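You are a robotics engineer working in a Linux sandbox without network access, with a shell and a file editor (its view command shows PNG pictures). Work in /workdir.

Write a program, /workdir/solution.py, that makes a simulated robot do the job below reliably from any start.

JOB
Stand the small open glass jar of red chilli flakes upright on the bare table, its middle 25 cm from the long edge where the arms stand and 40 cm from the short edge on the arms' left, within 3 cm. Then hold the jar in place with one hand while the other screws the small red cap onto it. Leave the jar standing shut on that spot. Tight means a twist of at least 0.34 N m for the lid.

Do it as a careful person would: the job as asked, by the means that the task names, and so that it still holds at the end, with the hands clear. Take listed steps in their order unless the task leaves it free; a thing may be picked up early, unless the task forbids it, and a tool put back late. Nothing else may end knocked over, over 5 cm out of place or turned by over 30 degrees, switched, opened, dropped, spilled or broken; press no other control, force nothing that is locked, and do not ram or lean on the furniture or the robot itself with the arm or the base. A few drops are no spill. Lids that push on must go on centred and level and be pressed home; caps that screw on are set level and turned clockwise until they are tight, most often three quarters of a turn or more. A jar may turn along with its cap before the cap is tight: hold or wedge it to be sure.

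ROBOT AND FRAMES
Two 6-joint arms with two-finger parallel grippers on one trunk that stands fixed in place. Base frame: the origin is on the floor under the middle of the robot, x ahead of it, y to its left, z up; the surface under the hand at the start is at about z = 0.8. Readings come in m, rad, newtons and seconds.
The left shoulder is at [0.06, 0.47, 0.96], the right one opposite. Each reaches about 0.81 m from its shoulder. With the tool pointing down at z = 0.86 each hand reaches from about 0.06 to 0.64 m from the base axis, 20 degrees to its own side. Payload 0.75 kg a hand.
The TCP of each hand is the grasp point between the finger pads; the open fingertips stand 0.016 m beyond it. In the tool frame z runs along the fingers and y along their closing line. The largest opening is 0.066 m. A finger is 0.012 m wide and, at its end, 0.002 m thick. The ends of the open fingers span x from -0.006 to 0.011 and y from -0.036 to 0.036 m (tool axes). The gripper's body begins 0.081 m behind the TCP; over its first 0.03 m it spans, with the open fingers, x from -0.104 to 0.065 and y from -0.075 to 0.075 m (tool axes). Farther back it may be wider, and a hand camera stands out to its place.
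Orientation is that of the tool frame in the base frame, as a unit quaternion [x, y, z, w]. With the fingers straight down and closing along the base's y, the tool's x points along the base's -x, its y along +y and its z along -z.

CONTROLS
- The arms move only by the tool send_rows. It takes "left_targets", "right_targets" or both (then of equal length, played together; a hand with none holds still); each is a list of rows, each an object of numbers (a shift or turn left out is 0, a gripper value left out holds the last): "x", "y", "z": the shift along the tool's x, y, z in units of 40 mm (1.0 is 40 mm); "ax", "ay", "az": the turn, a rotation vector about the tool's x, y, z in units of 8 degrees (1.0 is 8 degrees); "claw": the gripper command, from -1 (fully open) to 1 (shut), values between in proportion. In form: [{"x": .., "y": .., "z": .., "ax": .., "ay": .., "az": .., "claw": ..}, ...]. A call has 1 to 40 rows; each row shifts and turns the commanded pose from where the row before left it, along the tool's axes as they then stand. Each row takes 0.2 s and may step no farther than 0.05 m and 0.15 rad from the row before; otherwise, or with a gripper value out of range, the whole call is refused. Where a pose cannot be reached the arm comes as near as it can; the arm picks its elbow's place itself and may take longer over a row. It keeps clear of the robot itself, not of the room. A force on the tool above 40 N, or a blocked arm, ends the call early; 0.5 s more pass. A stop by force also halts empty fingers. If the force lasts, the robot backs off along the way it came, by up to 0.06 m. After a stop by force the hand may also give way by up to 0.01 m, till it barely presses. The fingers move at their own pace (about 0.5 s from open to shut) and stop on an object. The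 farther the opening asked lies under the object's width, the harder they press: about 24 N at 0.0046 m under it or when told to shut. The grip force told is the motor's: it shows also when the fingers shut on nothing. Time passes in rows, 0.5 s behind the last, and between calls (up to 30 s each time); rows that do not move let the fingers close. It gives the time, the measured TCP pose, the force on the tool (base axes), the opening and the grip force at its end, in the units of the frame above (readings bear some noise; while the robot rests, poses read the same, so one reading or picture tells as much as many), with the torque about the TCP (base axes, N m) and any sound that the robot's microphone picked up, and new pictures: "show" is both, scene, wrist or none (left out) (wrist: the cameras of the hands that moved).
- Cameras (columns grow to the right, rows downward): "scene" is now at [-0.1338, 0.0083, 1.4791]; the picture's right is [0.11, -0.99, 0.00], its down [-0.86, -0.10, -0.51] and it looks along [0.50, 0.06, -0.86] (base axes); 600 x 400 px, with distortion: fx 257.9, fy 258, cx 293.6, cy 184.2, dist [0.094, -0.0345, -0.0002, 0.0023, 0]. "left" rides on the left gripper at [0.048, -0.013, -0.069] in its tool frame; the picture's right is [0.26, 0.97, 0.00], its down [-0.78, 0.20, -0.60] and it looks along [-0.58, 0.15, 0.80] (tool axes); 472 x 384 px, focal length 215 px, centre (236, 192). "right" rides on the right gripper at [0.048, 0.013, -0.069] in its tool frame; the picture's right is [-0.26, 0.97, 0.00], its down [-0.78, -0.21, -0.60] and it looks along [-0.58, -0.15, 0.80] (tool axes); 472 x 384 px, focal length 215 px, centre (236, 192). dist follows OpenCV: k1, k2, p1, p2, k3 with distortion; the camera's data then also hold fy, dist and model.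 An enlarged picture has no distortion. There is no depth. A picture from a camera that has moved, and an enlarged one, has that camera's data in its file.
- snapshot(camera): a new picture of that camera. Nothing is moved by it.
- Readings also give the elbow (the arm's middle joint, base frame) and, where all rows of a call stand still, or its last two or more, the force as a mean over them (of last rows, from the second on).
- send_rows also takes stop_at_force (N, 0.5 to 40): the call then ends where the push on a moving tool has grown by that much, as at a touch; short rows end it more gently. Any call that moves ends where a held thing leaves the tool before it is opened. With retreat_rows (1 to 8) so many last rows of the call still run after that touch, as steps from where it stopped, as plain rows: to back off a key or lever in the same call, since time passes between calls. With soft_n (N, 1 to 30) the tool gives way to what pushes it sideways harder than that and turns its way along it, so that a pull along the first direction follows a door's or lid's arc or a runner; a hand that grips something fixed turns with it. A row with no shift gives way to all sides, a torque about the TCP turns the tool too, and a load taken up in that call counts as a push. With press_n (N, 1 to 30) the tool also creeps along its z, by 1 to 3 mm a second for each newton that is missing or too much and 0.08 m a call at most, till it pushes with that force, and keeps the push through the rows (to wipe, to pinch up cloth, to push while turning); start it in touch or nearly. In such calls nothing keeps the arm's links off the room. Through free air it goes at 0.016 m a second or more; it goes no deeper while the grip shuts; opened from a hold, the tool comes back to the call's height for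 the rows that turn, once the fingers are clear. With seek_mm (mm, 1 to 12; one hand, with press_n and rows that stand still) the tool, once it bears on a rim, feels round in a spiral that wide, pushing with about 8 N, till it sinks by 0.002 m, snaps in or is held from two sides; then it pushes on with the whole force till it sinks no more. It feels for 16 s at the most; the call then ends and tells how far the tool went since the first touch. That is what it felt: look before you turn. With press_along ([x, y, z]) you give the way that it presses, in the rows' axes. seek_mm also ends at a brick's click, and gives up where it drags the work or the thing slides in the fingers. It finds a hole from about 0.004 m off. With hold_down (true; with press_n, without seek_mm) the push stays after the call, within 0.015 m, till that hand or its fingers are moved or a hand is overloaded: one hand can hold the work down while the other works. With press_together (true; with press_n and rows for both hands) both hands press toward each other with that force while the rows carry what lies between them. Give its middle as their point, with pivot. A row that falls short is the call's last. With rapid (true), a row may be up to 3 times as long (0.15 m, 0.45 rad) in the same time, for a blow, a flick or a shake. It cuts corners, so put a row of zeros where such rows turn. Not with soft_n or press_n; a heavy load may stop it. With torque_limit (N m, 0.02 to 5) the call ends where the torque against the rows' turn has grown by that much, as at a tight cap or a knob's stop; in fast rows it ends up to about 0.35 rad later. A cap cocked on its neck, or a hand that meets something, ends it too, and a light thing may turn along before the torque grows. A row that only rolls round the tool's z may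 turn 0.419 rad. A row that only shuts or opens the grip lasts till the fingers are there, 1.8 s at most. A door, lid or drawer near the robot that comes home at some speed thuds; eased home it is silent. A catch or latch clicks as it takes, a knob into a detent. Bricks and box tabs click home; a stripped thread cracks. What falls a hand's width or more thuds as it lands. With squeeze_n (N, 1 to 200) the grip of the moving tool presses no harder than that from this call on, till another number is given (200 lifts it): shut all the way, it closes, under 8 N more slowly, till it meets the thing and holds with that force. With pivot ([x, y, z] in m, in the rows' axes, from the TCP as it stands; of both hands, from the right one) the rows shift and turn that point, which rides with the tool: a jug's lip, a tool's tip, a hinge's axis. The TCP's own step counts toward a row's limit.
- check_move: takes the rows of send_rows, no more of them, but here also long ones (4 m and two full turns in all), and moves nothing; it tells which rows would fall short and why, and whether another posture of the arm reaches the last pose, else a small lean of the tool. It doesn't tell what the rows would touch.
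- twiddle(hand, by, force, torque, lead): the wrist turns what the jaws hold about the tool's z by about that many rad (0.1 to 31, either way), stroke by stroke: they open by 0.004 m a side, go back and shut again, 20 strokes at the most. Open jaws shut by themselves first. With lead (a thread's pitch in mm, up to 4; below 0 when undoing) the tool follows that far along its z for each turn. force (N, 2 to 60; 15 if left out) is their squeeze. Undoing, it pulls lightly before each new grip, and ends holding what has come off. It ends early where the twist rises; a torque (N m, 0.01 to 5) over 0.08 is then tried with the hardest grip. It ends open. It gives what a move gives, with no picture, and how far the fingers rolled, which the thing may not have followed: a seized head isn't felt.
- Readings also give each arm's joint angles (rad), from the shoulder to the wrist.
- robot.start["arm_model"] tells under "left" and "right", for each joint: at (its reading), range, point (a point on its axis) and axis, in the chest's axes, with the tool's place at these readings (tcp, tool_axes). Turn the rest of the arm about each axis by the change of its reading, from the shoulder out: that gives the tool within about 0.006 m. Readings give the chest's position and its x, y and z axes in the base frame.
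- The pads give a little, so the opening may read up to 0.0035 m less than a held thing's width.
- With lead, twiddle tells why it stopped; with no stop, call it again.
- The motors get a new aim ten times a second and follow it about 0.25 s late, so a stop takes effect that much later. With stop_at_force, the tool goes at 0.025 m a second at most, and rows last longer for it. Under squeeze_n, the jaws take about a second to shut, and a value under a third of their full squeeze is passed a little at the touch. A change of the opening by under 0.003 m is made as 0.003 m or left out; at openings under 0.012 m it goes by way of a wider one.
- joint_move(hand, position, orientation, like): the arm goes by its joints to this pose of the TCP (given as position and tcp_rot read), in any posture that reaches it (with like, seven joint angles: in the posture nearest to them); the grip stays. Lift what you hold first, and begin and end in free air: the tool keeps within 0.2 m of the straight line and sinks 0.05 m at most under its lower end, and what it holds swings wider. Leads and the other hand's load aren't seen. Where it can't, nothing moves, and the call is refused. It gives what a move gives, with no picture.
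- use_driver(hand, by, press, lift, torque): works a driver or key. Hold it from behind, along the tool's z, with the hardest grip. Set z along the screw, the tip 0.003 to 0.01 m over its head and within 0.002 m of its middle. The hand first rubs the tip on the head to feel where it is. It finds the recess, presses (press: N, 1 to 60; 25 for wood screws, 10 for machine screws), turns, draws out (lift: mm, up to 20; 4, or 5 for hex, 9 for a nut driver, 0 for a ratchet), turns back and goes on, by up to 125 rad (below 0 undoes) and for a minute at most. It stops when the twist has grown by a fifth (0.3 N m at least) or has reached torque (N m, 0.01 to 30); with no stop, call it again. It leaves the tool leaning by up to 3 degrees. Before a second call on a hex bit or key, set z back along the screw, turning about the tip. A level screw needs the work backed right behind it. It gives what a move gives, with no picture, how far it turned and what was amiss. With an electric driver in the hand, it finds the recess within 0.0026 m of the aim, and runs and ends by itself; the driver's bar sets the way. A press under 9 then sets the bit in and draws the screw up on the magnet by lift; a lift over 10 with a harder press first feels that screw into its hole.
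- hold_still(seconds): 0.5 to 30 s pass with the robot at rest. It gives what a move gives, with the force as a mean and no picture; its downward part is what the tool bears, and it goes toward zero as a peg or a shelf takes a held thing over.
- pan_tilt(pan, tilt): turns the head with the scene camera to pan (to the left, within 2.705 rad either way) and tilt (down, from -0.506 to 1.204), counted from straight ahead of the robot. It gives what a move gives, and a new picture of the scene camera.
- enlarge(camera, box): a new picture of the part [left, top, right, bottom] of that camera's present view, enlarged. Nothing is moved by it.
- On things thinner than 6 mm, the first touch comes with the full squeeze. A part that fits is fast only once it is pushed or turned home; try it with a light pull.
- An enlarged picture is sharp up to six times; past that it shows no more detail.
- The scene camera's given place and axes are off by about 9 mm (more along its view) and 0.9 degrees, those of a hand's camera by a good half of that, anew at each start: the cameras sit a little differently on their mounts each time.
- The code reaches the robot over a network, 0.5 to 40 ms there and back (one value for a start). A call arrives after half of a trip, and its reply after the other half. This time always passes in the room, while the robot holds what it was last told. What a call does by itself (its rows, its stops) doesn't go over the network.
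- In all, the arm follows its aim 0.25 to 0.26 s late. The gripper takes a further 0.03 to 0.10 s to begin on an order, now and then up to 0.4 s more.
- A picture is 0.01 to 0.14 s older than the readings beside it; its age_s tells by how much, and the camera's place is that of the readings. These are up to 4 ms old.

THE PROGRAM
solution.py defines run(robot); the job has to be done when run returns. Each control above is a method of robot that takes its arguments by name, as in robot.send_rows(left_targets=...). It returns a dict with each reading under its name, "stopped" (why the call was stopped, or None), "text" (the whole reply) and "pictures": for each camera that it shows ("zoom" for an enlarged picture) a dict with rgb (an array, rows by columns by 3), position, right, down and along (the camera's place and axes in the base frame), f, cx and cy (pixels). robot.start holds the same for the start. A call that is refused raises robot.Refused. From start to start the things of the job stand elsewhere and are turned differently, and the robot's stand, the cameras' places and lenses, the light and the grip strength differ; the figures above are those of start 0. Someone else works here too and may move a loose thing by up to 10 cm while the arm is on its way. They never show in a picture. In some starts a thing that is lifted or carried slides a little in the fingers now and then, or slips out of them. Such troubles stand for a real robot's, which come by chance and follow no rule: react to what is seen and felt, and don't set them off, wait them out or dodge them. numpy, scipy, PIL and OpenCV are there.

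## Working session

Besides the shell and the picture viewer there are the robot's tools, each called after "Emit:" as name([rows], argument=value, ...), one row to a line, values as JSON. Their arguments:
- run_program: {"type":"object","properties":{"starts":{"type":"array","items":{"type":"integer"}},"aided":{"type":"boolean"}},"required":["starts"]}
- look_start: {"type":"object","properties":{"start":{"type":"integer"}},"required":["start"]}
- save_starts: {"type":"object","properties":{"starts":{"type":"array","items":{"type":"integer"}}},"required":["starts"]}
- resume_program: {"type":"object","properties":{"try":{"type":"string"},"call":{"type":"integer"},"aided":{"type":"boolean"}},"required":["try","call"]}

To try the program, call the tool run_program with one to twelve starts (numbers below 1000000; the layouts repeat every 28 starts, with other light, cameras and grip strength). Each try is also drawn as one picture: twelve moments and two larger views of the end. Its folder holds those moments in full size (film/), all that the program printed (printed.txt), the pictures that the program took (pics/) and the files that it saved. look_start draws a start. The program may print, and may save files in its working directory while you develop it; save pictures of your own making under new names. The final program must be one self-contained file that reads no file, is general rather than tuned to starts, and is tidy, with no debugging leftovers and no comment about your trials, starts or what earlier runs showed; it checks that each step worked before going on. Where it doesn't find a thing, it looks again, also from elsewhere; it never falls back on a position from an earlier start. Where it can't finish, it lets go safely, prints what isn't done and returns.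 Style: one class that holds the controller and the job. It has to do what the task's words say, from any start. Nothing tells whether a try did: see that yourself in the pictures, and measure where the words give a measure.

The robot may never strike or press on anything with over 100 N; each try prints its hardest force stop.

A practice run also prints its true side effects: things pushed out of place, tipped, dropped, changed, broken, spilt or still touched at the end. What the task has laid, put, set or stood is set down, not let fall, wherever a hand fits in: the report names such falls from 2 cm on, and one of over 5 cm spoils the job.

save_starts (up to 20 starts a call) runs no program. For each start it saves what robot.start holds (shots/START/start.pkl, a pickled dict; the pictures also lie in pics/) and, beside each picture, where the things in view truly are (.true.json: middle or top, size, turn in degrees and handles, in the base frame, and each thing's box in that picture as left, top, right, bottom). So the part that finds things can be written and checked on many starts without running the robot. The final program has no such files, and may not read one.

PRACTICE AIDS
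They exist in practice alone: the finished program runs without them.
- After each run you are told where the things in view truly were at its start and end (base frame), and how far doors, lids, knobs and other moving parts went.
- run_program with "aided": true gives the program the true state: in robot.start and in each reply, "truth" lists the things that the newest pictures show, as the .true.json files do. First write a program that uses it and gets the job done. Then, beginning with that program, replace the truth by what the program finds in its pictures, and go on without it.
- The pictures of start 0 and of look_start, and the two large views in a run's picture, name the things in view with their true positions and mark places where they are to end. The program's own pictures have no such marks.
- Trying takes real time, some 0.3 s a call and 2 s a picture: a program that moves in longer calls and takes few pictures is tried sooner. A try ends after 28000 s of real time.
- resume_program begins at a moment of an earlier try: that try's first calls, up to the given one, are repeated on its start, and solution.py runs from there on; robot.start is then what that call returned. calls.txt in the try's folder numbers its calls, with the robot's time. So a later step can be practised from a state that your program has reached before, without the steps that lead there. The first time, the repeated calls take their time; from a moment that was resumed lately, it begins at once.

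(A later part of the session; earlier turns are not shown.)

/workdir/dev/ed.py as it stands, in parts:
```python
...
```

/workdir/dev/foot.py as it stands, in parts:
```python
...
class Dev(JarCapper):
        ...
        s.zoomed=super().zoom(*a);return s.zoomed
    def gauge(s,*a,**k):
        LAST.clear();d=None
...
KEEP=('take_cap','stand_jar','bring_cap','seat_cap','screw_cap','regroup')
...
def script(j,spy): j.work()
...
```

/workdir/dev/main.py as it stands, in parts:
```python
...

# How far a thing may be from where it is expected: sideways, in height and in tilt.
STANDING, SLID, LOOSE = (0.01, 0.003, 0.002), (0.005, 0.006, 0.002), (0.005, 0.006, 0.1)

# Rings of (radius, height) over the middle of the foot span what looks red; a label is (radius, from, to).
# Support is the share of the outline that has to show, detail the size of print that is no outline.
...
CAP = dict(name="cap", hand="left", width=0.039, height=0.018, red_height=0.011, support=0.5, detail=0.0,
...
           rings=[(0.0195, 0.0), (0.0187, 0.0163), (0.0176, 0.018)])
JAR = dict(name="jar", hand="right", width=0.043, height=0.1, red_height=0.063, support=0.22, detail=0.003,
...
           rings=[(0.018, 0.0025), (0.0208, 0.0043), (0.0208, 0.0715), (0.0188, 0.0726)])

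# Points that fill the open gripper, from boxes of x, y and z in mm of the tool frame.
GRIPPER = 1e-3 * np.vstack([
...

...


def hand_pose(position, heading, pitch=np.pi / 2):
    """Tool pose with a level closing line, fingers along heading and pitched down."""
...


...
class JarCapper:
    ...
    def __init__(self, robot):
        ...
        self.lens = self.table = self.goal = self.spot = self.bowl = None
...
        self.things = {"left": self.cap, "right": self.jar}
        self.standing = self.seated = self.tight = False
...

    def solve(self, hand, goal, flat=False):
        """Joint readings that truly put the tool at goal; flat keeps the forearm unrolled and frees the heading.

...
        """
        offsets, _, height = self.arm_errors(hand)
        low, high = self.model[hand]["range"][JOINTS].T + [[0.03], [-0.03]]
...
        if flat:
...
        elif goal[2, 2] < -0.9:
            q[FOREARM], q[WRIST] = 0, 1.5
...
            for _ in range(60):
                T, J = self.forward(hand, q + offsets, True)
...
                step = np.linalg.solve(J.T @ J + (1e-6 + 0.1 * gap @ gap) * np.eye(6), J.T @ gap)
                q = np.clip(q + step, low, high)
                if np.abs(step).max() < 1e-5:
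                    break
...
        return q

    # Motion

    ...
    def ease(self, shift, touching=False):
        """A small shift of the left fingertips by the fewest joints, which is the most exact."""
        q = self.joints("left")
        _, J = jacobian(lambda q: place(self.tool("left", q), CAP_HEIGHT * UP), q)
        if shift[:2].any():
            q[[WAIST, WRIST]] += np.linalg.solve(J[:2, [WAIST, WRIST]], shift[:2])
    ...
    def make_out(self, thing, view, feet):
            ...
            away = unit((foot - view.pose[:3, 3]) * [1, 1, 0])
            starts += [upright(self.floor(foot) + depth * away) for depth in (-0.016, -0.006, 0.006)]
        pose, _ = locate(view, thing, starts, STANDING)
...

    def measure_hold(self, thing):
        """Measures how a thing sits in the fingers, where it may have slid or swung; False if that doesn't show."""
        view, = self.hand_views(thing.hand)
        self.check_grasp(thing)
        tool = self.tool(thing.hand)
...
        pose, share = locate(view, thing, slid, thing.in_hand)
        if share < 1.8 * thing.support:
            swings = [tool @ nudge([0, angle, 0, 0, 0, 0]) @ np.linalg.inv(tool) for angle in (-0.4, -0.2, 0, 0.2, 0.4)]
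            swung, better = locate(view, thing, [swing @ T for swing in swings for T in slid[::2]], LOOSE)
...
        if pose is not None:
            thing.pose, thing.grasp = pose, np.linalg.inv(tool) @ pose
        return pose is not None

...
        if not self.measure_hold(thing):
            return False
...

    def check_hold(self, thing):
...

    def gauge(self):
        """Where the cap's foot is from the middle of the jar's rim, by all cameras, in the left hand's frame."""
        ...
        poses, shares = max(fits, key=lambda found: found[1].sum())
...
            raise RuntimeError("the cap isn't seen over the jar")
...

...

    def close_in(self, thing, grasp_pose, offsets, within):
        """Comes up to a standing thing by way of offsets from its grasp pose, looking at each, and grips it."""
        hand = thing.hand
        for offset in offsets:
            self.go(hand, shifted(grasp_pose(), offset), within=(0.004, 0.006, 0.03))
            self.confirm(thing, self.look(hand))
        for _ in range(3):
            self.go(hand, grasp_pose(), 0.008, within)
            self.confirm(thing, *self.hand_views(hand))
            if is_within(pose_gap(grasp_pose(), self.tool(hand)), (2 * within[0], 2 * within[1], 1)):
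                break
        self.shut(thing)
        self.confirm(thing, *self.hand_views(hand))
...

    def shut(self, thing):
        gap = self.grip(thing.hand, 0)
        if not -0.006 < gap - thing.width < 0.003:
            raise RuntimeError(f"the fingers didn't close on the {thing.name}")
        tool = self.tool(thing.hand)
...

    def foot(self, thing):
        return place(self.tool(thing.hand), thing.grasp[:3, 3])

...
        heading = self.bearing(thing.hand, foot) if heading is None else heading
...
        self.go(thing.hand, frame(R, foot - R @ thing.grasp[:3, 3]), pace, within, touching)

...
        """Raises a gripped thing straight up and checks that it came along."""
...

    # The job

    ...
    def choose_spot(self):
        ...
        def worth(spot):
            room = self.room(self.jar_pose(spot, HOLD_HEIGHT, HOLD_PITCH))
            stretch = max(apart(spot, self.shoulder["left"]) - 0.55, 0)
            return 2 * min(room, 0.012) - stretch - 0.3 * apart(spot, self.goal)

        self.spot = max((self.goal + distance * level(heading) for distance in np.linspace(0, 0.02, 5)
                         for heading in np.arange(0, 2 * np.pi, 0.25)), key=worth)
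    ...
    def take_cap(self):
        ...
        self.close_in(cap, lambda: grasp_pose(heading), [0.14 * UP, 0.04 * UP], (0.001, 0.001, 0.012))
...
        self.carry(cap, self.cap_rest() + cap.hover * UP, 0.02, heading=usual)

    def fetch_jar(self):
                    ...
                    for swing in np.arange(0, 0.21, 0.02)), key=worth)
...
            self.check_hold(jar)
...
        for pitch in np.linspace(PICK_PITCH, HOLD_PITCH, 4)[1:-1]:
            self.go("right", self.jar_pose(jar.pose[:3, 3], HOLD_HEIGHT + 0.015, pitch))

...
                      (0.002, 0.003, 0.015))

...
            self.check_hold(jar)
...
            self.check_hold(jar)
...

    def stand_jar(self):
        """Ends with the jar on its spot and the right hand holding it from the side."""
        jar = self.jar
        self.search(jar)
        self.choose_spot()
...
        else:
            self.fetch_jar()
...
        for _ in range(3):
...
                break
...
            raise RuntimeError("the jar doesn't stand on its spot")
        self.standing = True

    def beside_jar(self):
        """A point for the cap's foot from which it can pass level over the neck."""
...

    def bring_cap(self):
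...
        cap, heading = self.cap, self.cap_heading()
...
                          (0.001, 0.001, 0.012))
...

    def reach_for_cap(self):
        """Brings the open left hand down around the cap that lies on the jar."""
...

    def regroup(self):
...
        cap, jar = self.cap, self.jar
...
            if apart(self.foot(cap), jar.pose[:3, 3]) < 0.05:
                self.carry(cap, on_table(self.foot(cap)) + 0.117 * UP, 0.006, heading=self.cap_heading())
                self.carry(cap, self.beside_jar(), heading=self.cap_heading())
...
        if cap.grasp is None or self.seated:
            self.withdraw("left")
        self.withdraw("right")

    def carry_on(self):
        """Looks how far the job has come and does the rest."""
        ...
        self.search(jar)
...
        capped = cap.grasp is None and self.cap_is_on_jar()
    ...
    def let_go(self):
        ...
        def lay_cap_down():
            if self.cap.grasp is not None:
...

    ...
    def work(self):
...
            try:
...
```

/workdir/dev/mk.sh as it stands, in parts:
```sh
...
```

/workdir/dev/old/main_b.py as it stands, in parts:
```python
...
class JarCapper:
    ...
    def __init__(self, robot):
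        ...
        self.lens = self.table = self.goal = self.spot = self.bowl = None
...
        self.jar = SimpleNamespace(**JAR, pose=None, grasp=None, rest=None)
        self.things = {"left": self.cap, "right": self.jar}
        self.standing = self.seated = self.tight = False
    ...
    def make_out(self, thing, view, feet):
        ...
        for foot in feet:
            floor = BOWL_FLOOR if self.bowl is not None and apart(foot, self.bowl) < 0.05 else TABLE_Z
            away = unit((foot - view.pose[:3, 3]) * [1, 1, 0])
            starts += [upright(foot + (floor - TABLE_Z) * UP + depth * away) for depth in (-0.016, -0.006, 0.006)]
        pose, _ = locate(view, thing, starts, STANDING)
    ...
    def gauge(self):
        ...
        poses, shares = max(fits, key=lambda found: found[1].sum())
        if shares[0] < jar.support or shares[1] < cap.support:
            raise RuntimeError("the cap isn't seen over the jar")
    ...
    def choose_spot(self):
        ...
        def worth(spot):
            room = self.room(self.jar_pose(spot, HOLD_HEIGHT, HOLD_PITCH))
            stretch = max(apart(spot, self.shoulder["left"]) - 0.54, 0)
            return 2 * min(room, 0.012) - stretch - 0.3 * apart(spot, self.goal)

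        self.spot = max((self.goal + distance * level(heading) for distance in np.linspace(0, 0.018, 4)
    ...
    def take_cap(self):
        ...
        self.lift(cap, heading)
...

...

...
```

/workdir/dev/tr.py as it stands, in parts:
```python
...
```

```bash
cd /workdir/dev; cp main.py old/main_b.py; python3 - <<'E'
exec(open('ed.py').read())
block('# How far a thing','# Points that fill','''# How far a thing may be from where it is expected: sideways, in height and in tilt.
STANDING, SLID, LOOSE = (0.01, 0.003, 0.002), (0.005, 0.006, 0.002), (0.005, 0.006, 0.1)

# Rings of (radius, height) over the middle of the foot span what looks red; a label is (radius, from, to).
# Support is the share of the outline that has to show, detail the size of print that is no outline.
# A thing is carried at hover over the table, and the hand may turn by lean to bring it upright.
CAP = dict(name="cap", hand="left", width=0.039, height=0.018, red_height=0.011, support=0.5, detail=0.0,
           hover=0.018, lean=0.1, in_hand=LOOSE, label=None,
           rings=[(0.0195, 0.0), (0.0187, 0.0163), (0.0176, 0.018)])
JAR = dict(name="jar", hand="right", width=0.043, height=0.1, red_height=0.063, support=0.22, detail=0.003,
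           hover=0.038, lean=0.0, in_hand=SLID, label=(0.0217, 0.0095, 0.057),
           rings=[(0.018, 0.0025), (0.0208, 0.0043), (0.0208, 0.0715), (0.0188, 0.0726)])

''')
rep('''        self.cap = SimpleNamespace(**CAP, pose=None, grasp=None, rest=None)
        self.jar = SimpleNamespace(**JAR, pose=None, grasp=None, rest=None)
''','''        self.cap, self.jar = (SimpleNamespace(**kind, pose=None, grasp=None, taken=None) for kind in (CAP, JAR))
''')
block('    def solve(','    # Motion','''    def solve(self, hand, goal, flat=False):
        """Joint readings that truly put the tool at goal; flat keeps the forearm unrolled and frees the heading.

        The elbow stays bent, so at the end of the reach the tool leans.
        """
        offsets, _, height = self.arm_errors(hand)
        low, high = self.model[hand]["range"][JOINTS].T + [[0.03], [-0.03]]
        low[ELBOW] = 0.58
        q, free = np.clip(self.joints(hand), low, high), np.ones(6)
        if flat:
            q[FOREARM] = free[FOREARM] = 0
        elif goal[2, 2] < -0.9:
            q[FOREARM], q[WRIST] = 0, 1.5
        for turning in (0.3, 0.02):
            weight = np.array([1, 1, 1, turning, turning, 0 if flat else turning])
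            for _ in range(60):
                T, J = self.forward(hand, q + offsets, True)
                J, gap = J * weight[:, None] * free, pose_gap(shifted(goal, -height * UP), T) * weight
                step = np.linalg.solve(J.T @ J + (1e-6 + 0.1 * gap @ gap) * np.eye(6), J.T @ gap)
                q = np.clip(q + step, low, high)
                if np.abs(step).max() < 1e-5:
                    break
            free[ELBOW] = q[ELBOW] > low[ELBOW]
        return q

''')
block('    def measure_hold(','    def gauge(','''    def measure_hold(self, thing):
        """Measures how a thing sits in the fingers, where it may have slid or swung; False if that doesn't show."""
        view, = self.hand_views(thing.hand)
        self.check_grasp(thing)
        tool = self.tool(thing.hand)
        slid = [shifted(tool @ thing.grasp, -slide * UP) for slide in np.arange(0, thing.height / 2, 0.005)]
        pose, share = locate(view, thing, slid, thing.in_hand)
        if share < 1.8 * thing.support:
            swings = [tool @ nudge([0, angle, 0, 0, 0, 0]) @ np.linalg.inv(tool) for angle in (-0.4, -0.2, 0, 0.2, 0.4)]
            swung, better = locate(view, thing, [swing @ T for swing in swings for T in slid[::2]], LOOSE)
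            pose = swung if pose is None or better > share + 0.08 else pose
        if pose is not None:
            thing.pose, thing.grasp = pose, np.linalg.inv(tool) @ pose
        return pose is not None

    def sits_right(self, thing):
        """Whether a held thing is seen where it was in the fingers when they shut."""
        if not self.measure_hold(thing):
            return False
        moved = pose_gap(thing.grasp, thing.taken.grasp)
        return np.linalg.norm(moved[:3]) < thing.hover / 3.5 and tilt(thing.grasp, thing.taken.grasp[:3, 2]) < 0.15

    def check_hold(self, thing):
        if not self.sits_right(thing):
            raise RuntimeError(f"the {thing.name} has slid in the fingers")

''')
rep("if shares[0] < jar.support or shares[1] < cap.support:","if shares[0] < jar.support or shares[1] < 0.6 * cap.support:")
block('    def close_in(','    # The job','''    def floor(self, point):
        """The point under this one on which a thing would stand."""
        in_bowl = self.bowl is not None and apart(point, self.bowl) < 0.05
        return np.r_[point[:2], BOWL_FLOOR if in_bowl else TABLE_Z]

    def close_in(self, thing, grasp_pose, offsets, within):
        """Comes up to a standing thing by way of offsets from its grasp pose, looking at each, and grips it."""
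        hand = thing.hand
        for offset in offsets:
            self.go(hand, shifted(grasp_pose(), offset), within=(0.004, 0.006, 0.03))
            self.confirm(thing, self.look(hand))
        for _ in range(3):
            self.go(hand, grasp_pose(), 0.008, within)
            self.confirm(thing, *self.hand_views(hand))
            if is_within(pose_gap(grasp_pose(), self.tool(hand)), (2 * within[0], 2 * within[1], 1)):
                break
        self.shut(thing)
        self.confirm(thing, *self.hand_views(hand))
        thing.grasp = thing.taken.grasp = np.linalg.inv(self.tool(hand)) @ thing.pose

    def shut(self, thing):
        gap = self.grip(thing.hand, 0)
        if not -0.006 < gap - thing.width < 0.003:
            raise RuntimeError(f"the fingers didn't close on the {thing.name}")
        tool = self.tool(thing.hand)
        thing.grasp = np.linalg.inv(tool) @ thing.pose
        thing.taken = SimpleNamespace(grasp=thing.grasp, pitch=np.arccos(tool[:3, 2] @ level(heading_of(tool))))

    def foot(self, thing):
        return place(self.tool(thing.hand), thing.grasp[:3, 3])

    def carry(self, thing, foot, pace=0.015, within=None, heading=None, touching=False):
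        """Takes a held thing's foot to a point, upright as far as the hand may lean for that."""
        heading = self.bearing(thing.hand, foot) if heading is None else heading
        R = hand_pose(foot, heading, thing.taken.pitch)[:3, :3]
        R = turn(np.clip(np.cross(R @ thing.grasp[:3, 2], UP), -thing.lean, thing.lean)) @ R
        self.go(thing.hand, frame(R, foot - R @ thing.grasp[:3, 3]), pace, within, touching)

    def lift(self, thing, height):
        """Raises a gripped thing straight up and checks that it came along."""
        self.carry(thing, self.floor(self.foot(thing)) + height * UP, 0.01, heading=heading_of(self.tool(thing.hand)))
        self.check_hold(thing)

    def set_down(self, thing):
        """Lowers a held thing till it bears on what is under it, rights it if it leans, and lets go."""
        hand, point = thing.hand, self.floor(self.foot(thing))
        for depth in (0.002, 0.005, 0.008, 0.012):
            self.carry(thing, point - depth * UP, 0.006, heading=heading_of(self.tool(hand)), touching=True)
            self.measure_hold(thing)
            if self.foot(thing)[2] < point[2] + 0.003 + thing.width / 2 * tilt(thing.pose):
                break
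        for _ in range(3):
            if tilt(thing.pose) > 0.12:
                over = (self.foot(thing) - self.tool(hand)[:3, 3]) * [1, 1, 0]
                self.go(hand, shifted(self.tool(hand), over - 0.002 * UP), 0.005, touching=True)
                self.measure_hold(thing)
        thing.pose = upright(self.floor(self.foot(thing)))
        self.grip(hand, OPEN)

''')
rep('''def hand_pose(position''','''def heading_of(T):
    """The heading of a tool pose, as hand_pose takes it."""
    return np.arctan2(-T[0, 1], T[1, 1])


def hand_pose(position''')
rep('''        q, R = self.joints("left"), self.tool("left")
        q[ROLL] += heading - np.arctan2(-R[0, 1], R[1, 1])
''','''        q = self.joints("left")
        q[ROLL] += heading - heading_of(self.tool("left"))
''')
rep('''            floor = BOWL_FLOOR if self.bowl is not None and apart(foot, self.bowl) < 0.05 else TABLE_Z
''','')
rep("upright(foot + (floor - TABLE_Z) * UP + depth * away)","upright(self.floor(foot) + depth * away)")
rep("- 0.54, 0)","- 0.55, 0)");rep("np.linspace(0, 0.018, 4)","np.linspace(0, 0.02, 5)")
rep("        self.lift(cap, heading)\n","        self.lift(cap, cap.hover)\n")
block('        start = on_table(self.foot(jar))','        for pitch in np.linspace','''        start, high = on_table(self.foot(jar)), (BOWL_RIM - TABLE_Z + 0.03) * UP
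        self.lift(jar, jar.hover)
        if self.bowl is not None and apart(start, self.bowl) < BOWL_RADIUS + 0.03:
            self.carry(jar, start + high)
            self.check_hold(jar)
            self.carry(jar, start + high + unit(halt - start) * min(apart(halt, start), 0.125), 0.025)
        self.carry(jar, halt + jar.hover * UP, 0.02)
        self.measure_hold(jar)
        self.set_down(jar)
''')
block('    def stand_jar(','    def beside_jar(','''    def shift_jar(self):
        """Carries the jar to its spot in short legs, so that it isn't dragged far if it slides down."""
        jar, start = self.jar, on_table(self.foot(self.jar))
        self.lift(jar, jar.hover)
        for point in np.linspace(start, self.spot, 2 + int(apart(start, self.spot) / 0.03))[1:]:
            self.carry(jar, point + jar.hover * UP, 0.01)
            self.check_hold(jar)
        if apart(self.foot(jar), self.spot) > 0.002:
            self.carry(jar, self.spot + 0.8 * jar.hover * UP, 0.01, (0.002, 0.01, 0.03))
            self.check_hold(jar)
        self.set_down(jar)

    def stand_jar(self):
        """Ends with the jar on its spot and the right hand holding it from the side."""
        jar = self.jar
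        self.search(jar)
        self.choose_spot()
        beside = self.jar_pose(jar.pose[:3, 3], HOLD_HEIGHT, HOLD_PITCH)
        if 0.6 < apart(beside[:3, 3], self.shoulder["right"]) < 0.78 and self.room(beside) > 0:
            self.go("right", shifted(beside, 0.14 * UP - 0.04 * beside[:3, 2]), 0.03)
            self.go("right", shifted(beside, 0.075 * UP), within=(0.003, 0.01, 0.03))
        else:
            self.fetch_jar()
        self.hold_jar(0.016)
        for _ in range(3):
            if apart(jar.pose[:3, 3], self.spot) < 0.006:
                break
            self.shift_jar()
            self.hold_jar(0.008)
        if apart(jar.pose[:3, 3], self.goal) > TOLERANCE - 0.004:
            raise RuntimeError("the jar doesn't stand on its spot")
        self.standing = True

''')
block('    def hold_jar(','    def shift_jar(','''    def hold_jar(self, above):
        """Grips the jar from the side, after a look from that much higher."""
        self.close_in(self.jar, lambda: self.jar_pose(self.jar.pose[:3, 3], HOLD_HEIGHT, HOLD_PITCH), [above * UP],
                      (0.002, 0.003, 0.015))

''')
block('    def bring_cap(','    def reach_for_cap(','''    def bring_cap(self):
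        """Takes the cap up to the jar, after a new grip if it has slid in the fingers."""
        cap, heading = self.cap, self.cap_heading()
        if not self.sits_right(cap):
            self.set_down(cap)
            self.close_in(cap, lambda: hand_pose(place(cap.pose, CAP_HEIGHT * UP), heading), [0.02 * UP],
                          (0.001, 0.001, 0.012))
            self.lift(cap, cap.hover)
        self.carry(cap, self.beside_jar(), heading=heading)
        if not self.measure_hold(cap):
            raise RuntimeError("the cap isn't seen in the fingers")

''')
block('    def regroup(','    def carry_on(','''    def regroup(self):
        """Sets down what is held and parks the hands; a cap that sits well is kept, over its resting place."""
        cap, jar = self.cap, self.jar
        if jar.grasp is not None and self.foot(jar)[2] > self.floor(self.foot(jar))[2] + 0.004 or tilt(jar.pose) > 0.1:
            self.set_down(jar)
        if cap.grasp is not None and not self.seated:
            if apart(self.foot(cap), jar.pose[:3, 3]) < 0.05:
                self.carry(cap, on_table(self.foot(cap)) + 0.117 * UP, 0.006, heading=self.cap_heading())
                self.carry(cap, self.beside_jar(), heading=self.cap_heading())
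            if self.foot(cap)[2] > TABLE_Z + 2 * cap.hover:
                self.carry(cap, self.cap_rest() + cap.hover * UP, heading=self.cap_heading())
            if not self.sits_right(cap):
                self.set_down(cap)
        if cap.grasp is None or self.seated:
            self.withdraw("left")
        self.withdraw("right")

''')
rep('''        if jar.grasp is not None and self.foot(jar)[2] > self.floor(self.foot(jar))[2] + 0.004 or tilt(jar.pose) > 0.1:
            self.set_down(jar)
''','''        if jar.grasp is not None and (self.foot(jar)[2] > self.floor(jar.pose[:3, 3])[2] + 0.005 or tilt(jar.pose) > 0.1):
            self.set_down(jar)
''')
rep("self.set_down(self.cap, self.cap_rest(), self.cap_heading())","self.set_down(self.cap)")
rep("self.standing = apart(jar.pose[:3, 3], self.goal) < TOLERANCE - 0.005","self.standing = apart(jar.pose[:3, 3], self.goal) < TOLERANCE - 0.003")
rep("for _ in range(9):","for _ in range(14):")
save()
f=open('foot.py').read()
f=f.replace("'fetch_jar','hold_jar'","'fetch_jar','shift_jar','hold_jar'")
open('foot.py','w').write(f)
E
cat > t.py <<'E'
from ld import *
j=load('022_start3')
L=pickle.load(open('/workdir/runs/022_start3/log.pkl','rb'));j.state=L[133][2] if 'left_position' in L[133][2] else L[132][2]
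for r in (0.55,0.565,0.575,0.585):
  for z in (0.907,0.935,0.96):
    g=hand_pose(np.r_[j.shoulder['left'][:2]+r*level(-0.71)[:2],z],0.15);q=j.solve('left',g);e=pose_gap(g,j.tool('left',q));print(r,z,q[2].round(2),mm(e[:3]),dg(e[3:]))
E
python3 t.py; python3 tr.py 022_start15 220 226 | sed 's/R \[[^]]*\]//' | cut -c1-170; cd ..; sh dev/mk.sh
```

```text
0.55 0.907 0.9 [ 0. -0.  0.] [ 0.  0. -0.]
0.55 0.935 0.82 [ 0. -0.  0.] [ 0.  0. -0.]
0.55 0.96 0.72 [ 0. -0.  0.] [ 0.  0. -0.]
0.565 0.907 0.74 [ 0. -0.  0.] [ 0.  0. -0.]
0.565 0.935 0.63 [ 0. -0.  0.] [ 0.  0. -0.]
0.565 0.96 0.58 [ 0. -0.  0.] [ 0.92  1.07 -0.  ]
0.575 0.907 0.6 [ 0. -0.  0.] [ 0.  0. -0.]
0.575 0.935 0.58 [ 0. -0.  0.] [ 1.22  1.43 -0.  ]
0.575 0.96 0.58 [ 0.1 -0.1  0.1] [ 2.74  3.19 -0.  ]
0.585 0.907 0.58 [ 0.1 -0.1  0. ] [ 1.61  1.87 -0.  ]
0.585 0.935 0.58 [ 0.1 -0.1  0. ] [ 3.05  3.54 -0.  ]
0.585 0.96 0.58 [ 0.2 -0.2  0.1] [ 4.54  5.28 -0.  ]
220 send_ 282.7  0.0411 L [0.3203, 0.4401, 1.1473] 0.066 ('spi', [0.463, 0.135, 0.857], 1, -83.0) ('lid', [0.463, 0.135, 0.901], 1, -70.0)
221 send_ 283.7  0.0411 L [0.32, 0.4401, 1.147] 0.066 ('spi', [0.461, 0.133, 0.851], 2, -83.0) ('lid', [0.462, 0.134, 0.896], 2, -70.0)
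222 send_ 284.9  0.0411 L [0.3198, 0.4402, 1.1469] 0.066 ('spi', [0.462, 0.134, 0.884], 1, -83.0) ('lid', [0.462, 0.135, 0.929], 1, -70.0)
223 send_ 285.6  0.0411 L [0.3197, 0.4402, 1.1468] 0.066 ('spi', [0.462, 0.134, 0.884], 1, -83.0) ('lid', [0.462, 0.135, 0.929], 1, -70.0)
224 send_ 289.2  0.0411 L [0.3191, 0.4405, 1.1467] 0.066 ('spi', [0.465, 0.133, 0.85], 1, -83.0) ('lid', [0.466, 0.134, 0.895], 1, -70.0)
225 send_ 289.9  0.0411 L [0.319, 0.4405, 1.1467] 0.066 ('spi', [0.466, 0.134, 0.85], 1, -83.0) ('lid', [0.466, 0.134, 0.895], 1, -70.0)
226 send_ 291.5  0.0411 L [0.3188, 0.4406, 1.1467] 0.066 ('spi', [0.465, 0.134, 0.85], 1, -83.0) ('lid', [0.466, 0.134, 0.895], 1, -70.0)
```

```bash
cd /workdir; ls; ls dev; wc dev/main.py; cat dev/mk.sh; cat dev/foot.py; cat dev/ed.py
```

```text
dev
pics
runs
shots
solution.py
start0
base.py
core.py
ed.py
fit0.py
foot.py
fric.py
kin.py
ld.py
loc.py
loc0.py
m.png
m0.png
m18.png
m27.png
m9.png
main.py
mk.sh
mont.py
o.png
old
ortho.py
s1.py
s10.py
s11.py
s2.py
s3.py
s4.py
s5.py
s6.py
s7.py
s8.py
s9.py
summ.py
t.py
tr.py
v.py
vis.py
 1132  6661 56182 dev/main.py
cat dev/main.py dev/foot.py ${1:+dev/$1.py} > solution.py


import pickle,sys,time,traceback,functools
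np.set_printoptions(precision=4,suppress=True,linewidth=200)
NAMES={'jar':'spice jar','cap':'lid'}
class Spy:
    def __init__(s,r): s.r=r;s.start=r.start;s.Refused=r.Refused;s.log=[('start',{},r.start)];s.gaps={}
    def __getattr__(s,n):
        def f(**k):
            try: o=getattr(s.r,n)(**k)
            except s.r.Refused as e:
                print('REFUSED',n,e);raise
            s.log.append((n,k,o))
            ex=[x for x in o['text'].split('\n') if not x.startswith(('left_','right_','left joints allow','right joints allow','chest','head','time','truth','stops so far'))] if n not in('enlarge','snapshot') else []
            if ex: print('   !#%d'%(len(s.log)-1),n,' | '.join(ex)[:400])
            return o
        return f
    def truth(s,name):
        for n,k,o in s.log[::-1]:
            for th in o.get('truth') or []:
                if th['name']==name: return th
def mm(x): return (np.asarray(x)*1000).round(1)
def dg(x): return np.degrees(x).round(1)
def small(v): return SimpleNamespace(**{**v.__dict__,'rgb':v.rgb.astype(np.uint8)})
_locate,_fit=locate,fit
J=None;LAST=[]
def fit(views,guesses,*a):
    r=_fit(views,guesses,*a);LAST.append(r[1]);return r
def locate(view,thing,starts,spread):
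    starts=list(starts);LAST.clear();p,best=_locate(view,thing,starts,spread)
    t=J.robot.truth(NAMES[thing.name]);s='  locate #%d %s shares %s'%(len(J.robot.log)-1,thing.name,np.sort(np.ravel(LAST))[::-1][:3].round(2))
    if p is not None:
        s+=' foot %s tilt %s'%(mm(p[:3,3]),dg(p[:2,2]))
        if t: s+=' -truth %s (tilt %s)'%(mm(place(p,thing.height/2*UP)-t['centre']),t['tilt'])
        l=np.linalg.inv(J.tool(thing.hand))@p
        if np.linalg.norm(l[:3,3])<0.12: s+=' tcp-foot %s gap %s'%(mm(J.tool(thing.hand)[:3,3]-p[:3,3]),mm(J.state[thing.hand+'_finger_gap']))
    print(s);J.mark('locate',name=thing.name,view=small(view),starts=starts,spread=spread,pose=p);return p,best
class Dev(JarCapper):
    def __init__(s,r): s.marks=[];s.drives=[];super().__init__(r)
    def mark(s,tag,**k):
        s.marks.append(dict(tag=tag,call=len(s.robot.log)-1,q={h:s.joints(h) for h in HANDS},tool={h:s.tool(h) for h in HANDS},gap={h:s.state[h+'_finger_gap'] for h in HANDS},
            truth={n:s.robot.truth(n) for n in('spice jar','lid','cereal bowl')},**k))
    def look(s,hand):
        p0=s.camera(hand);n=len(s.sightings);v=super().look(hand);g=pose_gap(v.pose,p0)
        print('  look #%d'%(len(s.robot.log)-1),hand,len(s.sightings[-1].pairs[0]) if len(s.sightings)>n else 'unplaced','change',mm(g[:3]),dg(g[3:]),'play',dg(s.sightings[-1].play) if len(s.sightings)>n else '');return v
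    def drive(s,hand,target,*a,**k):
        q0=s.joints(hand);a0=s.aim[hand].copy();ok=super().drive(hand,target,*a,**k);g=pose_gap(s.tool(hand,target),s.tool(hand))
        print('    drive #%d'%(len(s.robot.log)-1),hand[0],s.robot.log[-1][0][:4],'at',mm(s.tool(hand)[:3,3]),'miss',mm(g[:3]),dg(np.linalg.norm(g[3:])),'F',s.state[hand+'_wrist_force'],'tw %.2f'%s.twist() if hand=='left' else '', 'rMz %.2f'%s.state['right_torque'][2],'gap',mm(s.state[hand+'_finger_gap']),'el %.2f'%s.joints(hand)[2],'t',s.state['time'])
        s.drives.append(dict(hand=hand,q0=q0,aim0=a0,target=target.copy(),aim=s.aim[hand].copy(),q=s.joints(hand),ok=ok,call=len(s.robot.log)-1,F=s.state[hand+'_wrist_force'],M=s.state[hand+'_torque']));return ok
    def hand_views(s,*h):
        s.views=super().hand_views(*h);return s.views
    def zoom(s,*a):
        s.zoomed=super().zoom(*a);return s.zoomed
    def gauge(s,*a,**k):
        LAST.clear();d=None
        try: d=super().gauge(*a,**k);return d
        finally:
            tj,tl=s.robot.truth('spice jar'),s.robot.truth('lid')
            print('  gauge #%d'%(len(s.robot.log)-1),'off',None if d is None else mm(d),'tilts',dg(s.jar.pose[:2,2]),dg(s.cap.pose[:2,2]),np.round(max(LAST,key=sum),2) if LAST else '','held' if s.cap.grasp is not None else 'free',*(('| truth',mm(np.array(tl['centre'])-tj['centre']-[0,0,0.059]),tj['tilt'],tl['tilt'],'yaw',tj['yaw'],tl['yaw']) if tj and tl else ()))
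            s.mark('gauge',views=[small(v) for v in s.views+[s.zoomed]],jar=s.jar.pose,cap=s.cap.pose,offset=d,held=s.cap.grasp is not None,tight=s.tight)
def stage(name):
    f=getattr(JarCapper,name)
    def g(s,*a,**k):
        print('==',name,*[x.name for x in a if hasattr(x,'name')],'#%d'%(len(s.robot.log)-1),'t',s.state['time'])
        if name in KEEP:
            d={k:v for k,v in s.__dict__.items() if k not in('robot','marks','drives','views','zoomed','table','state')}
            pickle.dump(d,open('at_%d.pkl'%(len(s.robot.log)-1),'wb'))
        r=f(s,*a,**k)
        if name=='prepare': print('  goal',mm(s.goal),'errors',dg(s.errors[7:13]),dg(s.errors[19:25]),mm(s.errors[6]))
        if name=='choose_spot': print('  spot',mm(s.spot),'bowl',s.bowl,'room',mm(s.room(s.jar_pose(s.spot,HOLD_HEIGHT,HOLD_PITCH))))
        return r
    setattr(Dev,name,g)
KEEP=('take_cap','stand_jar','bring_cap','seat_cap','screw_cap','regroup')
for n in KEEP+('prepare','choose_spot','search','fetch_jar','shift_jar','hold_jar','set_down','shut','regrip_cap','let_cap_settle','reach_for_cap','let_go'): stage(n)
def script(j,spy): j.work()
RESUME=None
def run(robot):
    global J
    spy=Spy(robot);f=open('out.txt','w');so=sys.stdout;sys.stdout=f
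    if RESUME:
        J=j=Dev.__new__(Dev);j.__dict__.update(pickle.load(open('/workdir/runs/%s/at_%d.pkl'%RESUME,'rb')));j.robot=spy;j.state=robot.start;j.marks=[];j.drives=[]
        j.table=pickle.load(open('/workdir/runs/%s/state.pkl'%RESUME[0],'rb'))['table'];j.table.rgb=j.table.rgb.astype(np.float32);j.table.pose=j.scene_camera()
    else: J=j=Dev(spy)
    try: script(j,spy)
    except Exception: traceback.print_exc(file=f);print('EXC',repr(sys.exc_info()[1]),file=so)
    finally:
        sys.stdout=so;f.close()
        print(*[l.strip() for l in open('out.txt') if l.startswith(('Setback','The jar','Not done'))])
        d={k:v for k,v in j.__dict__.items() if k not in('robot','views','zoomed')}
        if d.get('table') is not None: d['table']=SimpleNamespace(**{**d['table'].__dict__,'rgb':d['table'].rgb.astype(np.float16)})
        pickle.dump(d,open('state.pkl','wb'))
        pickle.dump([(n,k,{a:b for a,b in o.items() if a!='pictures'}) for n,k,o in spy.log],open('log.pkl','wb'))
s=open('/workdir/dev/main.py').read()
def rep(a,b):
    global s
    assert s.count(a)>=1,a
    s=s.replace(a,b)
def block(a,b,new):
    global s
    i=s.index(a);j=s.index(b,i+1);s=s[:i]+new+s[j:]
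def save(): open('/workdir/dev/main.py','w').write(s)
```

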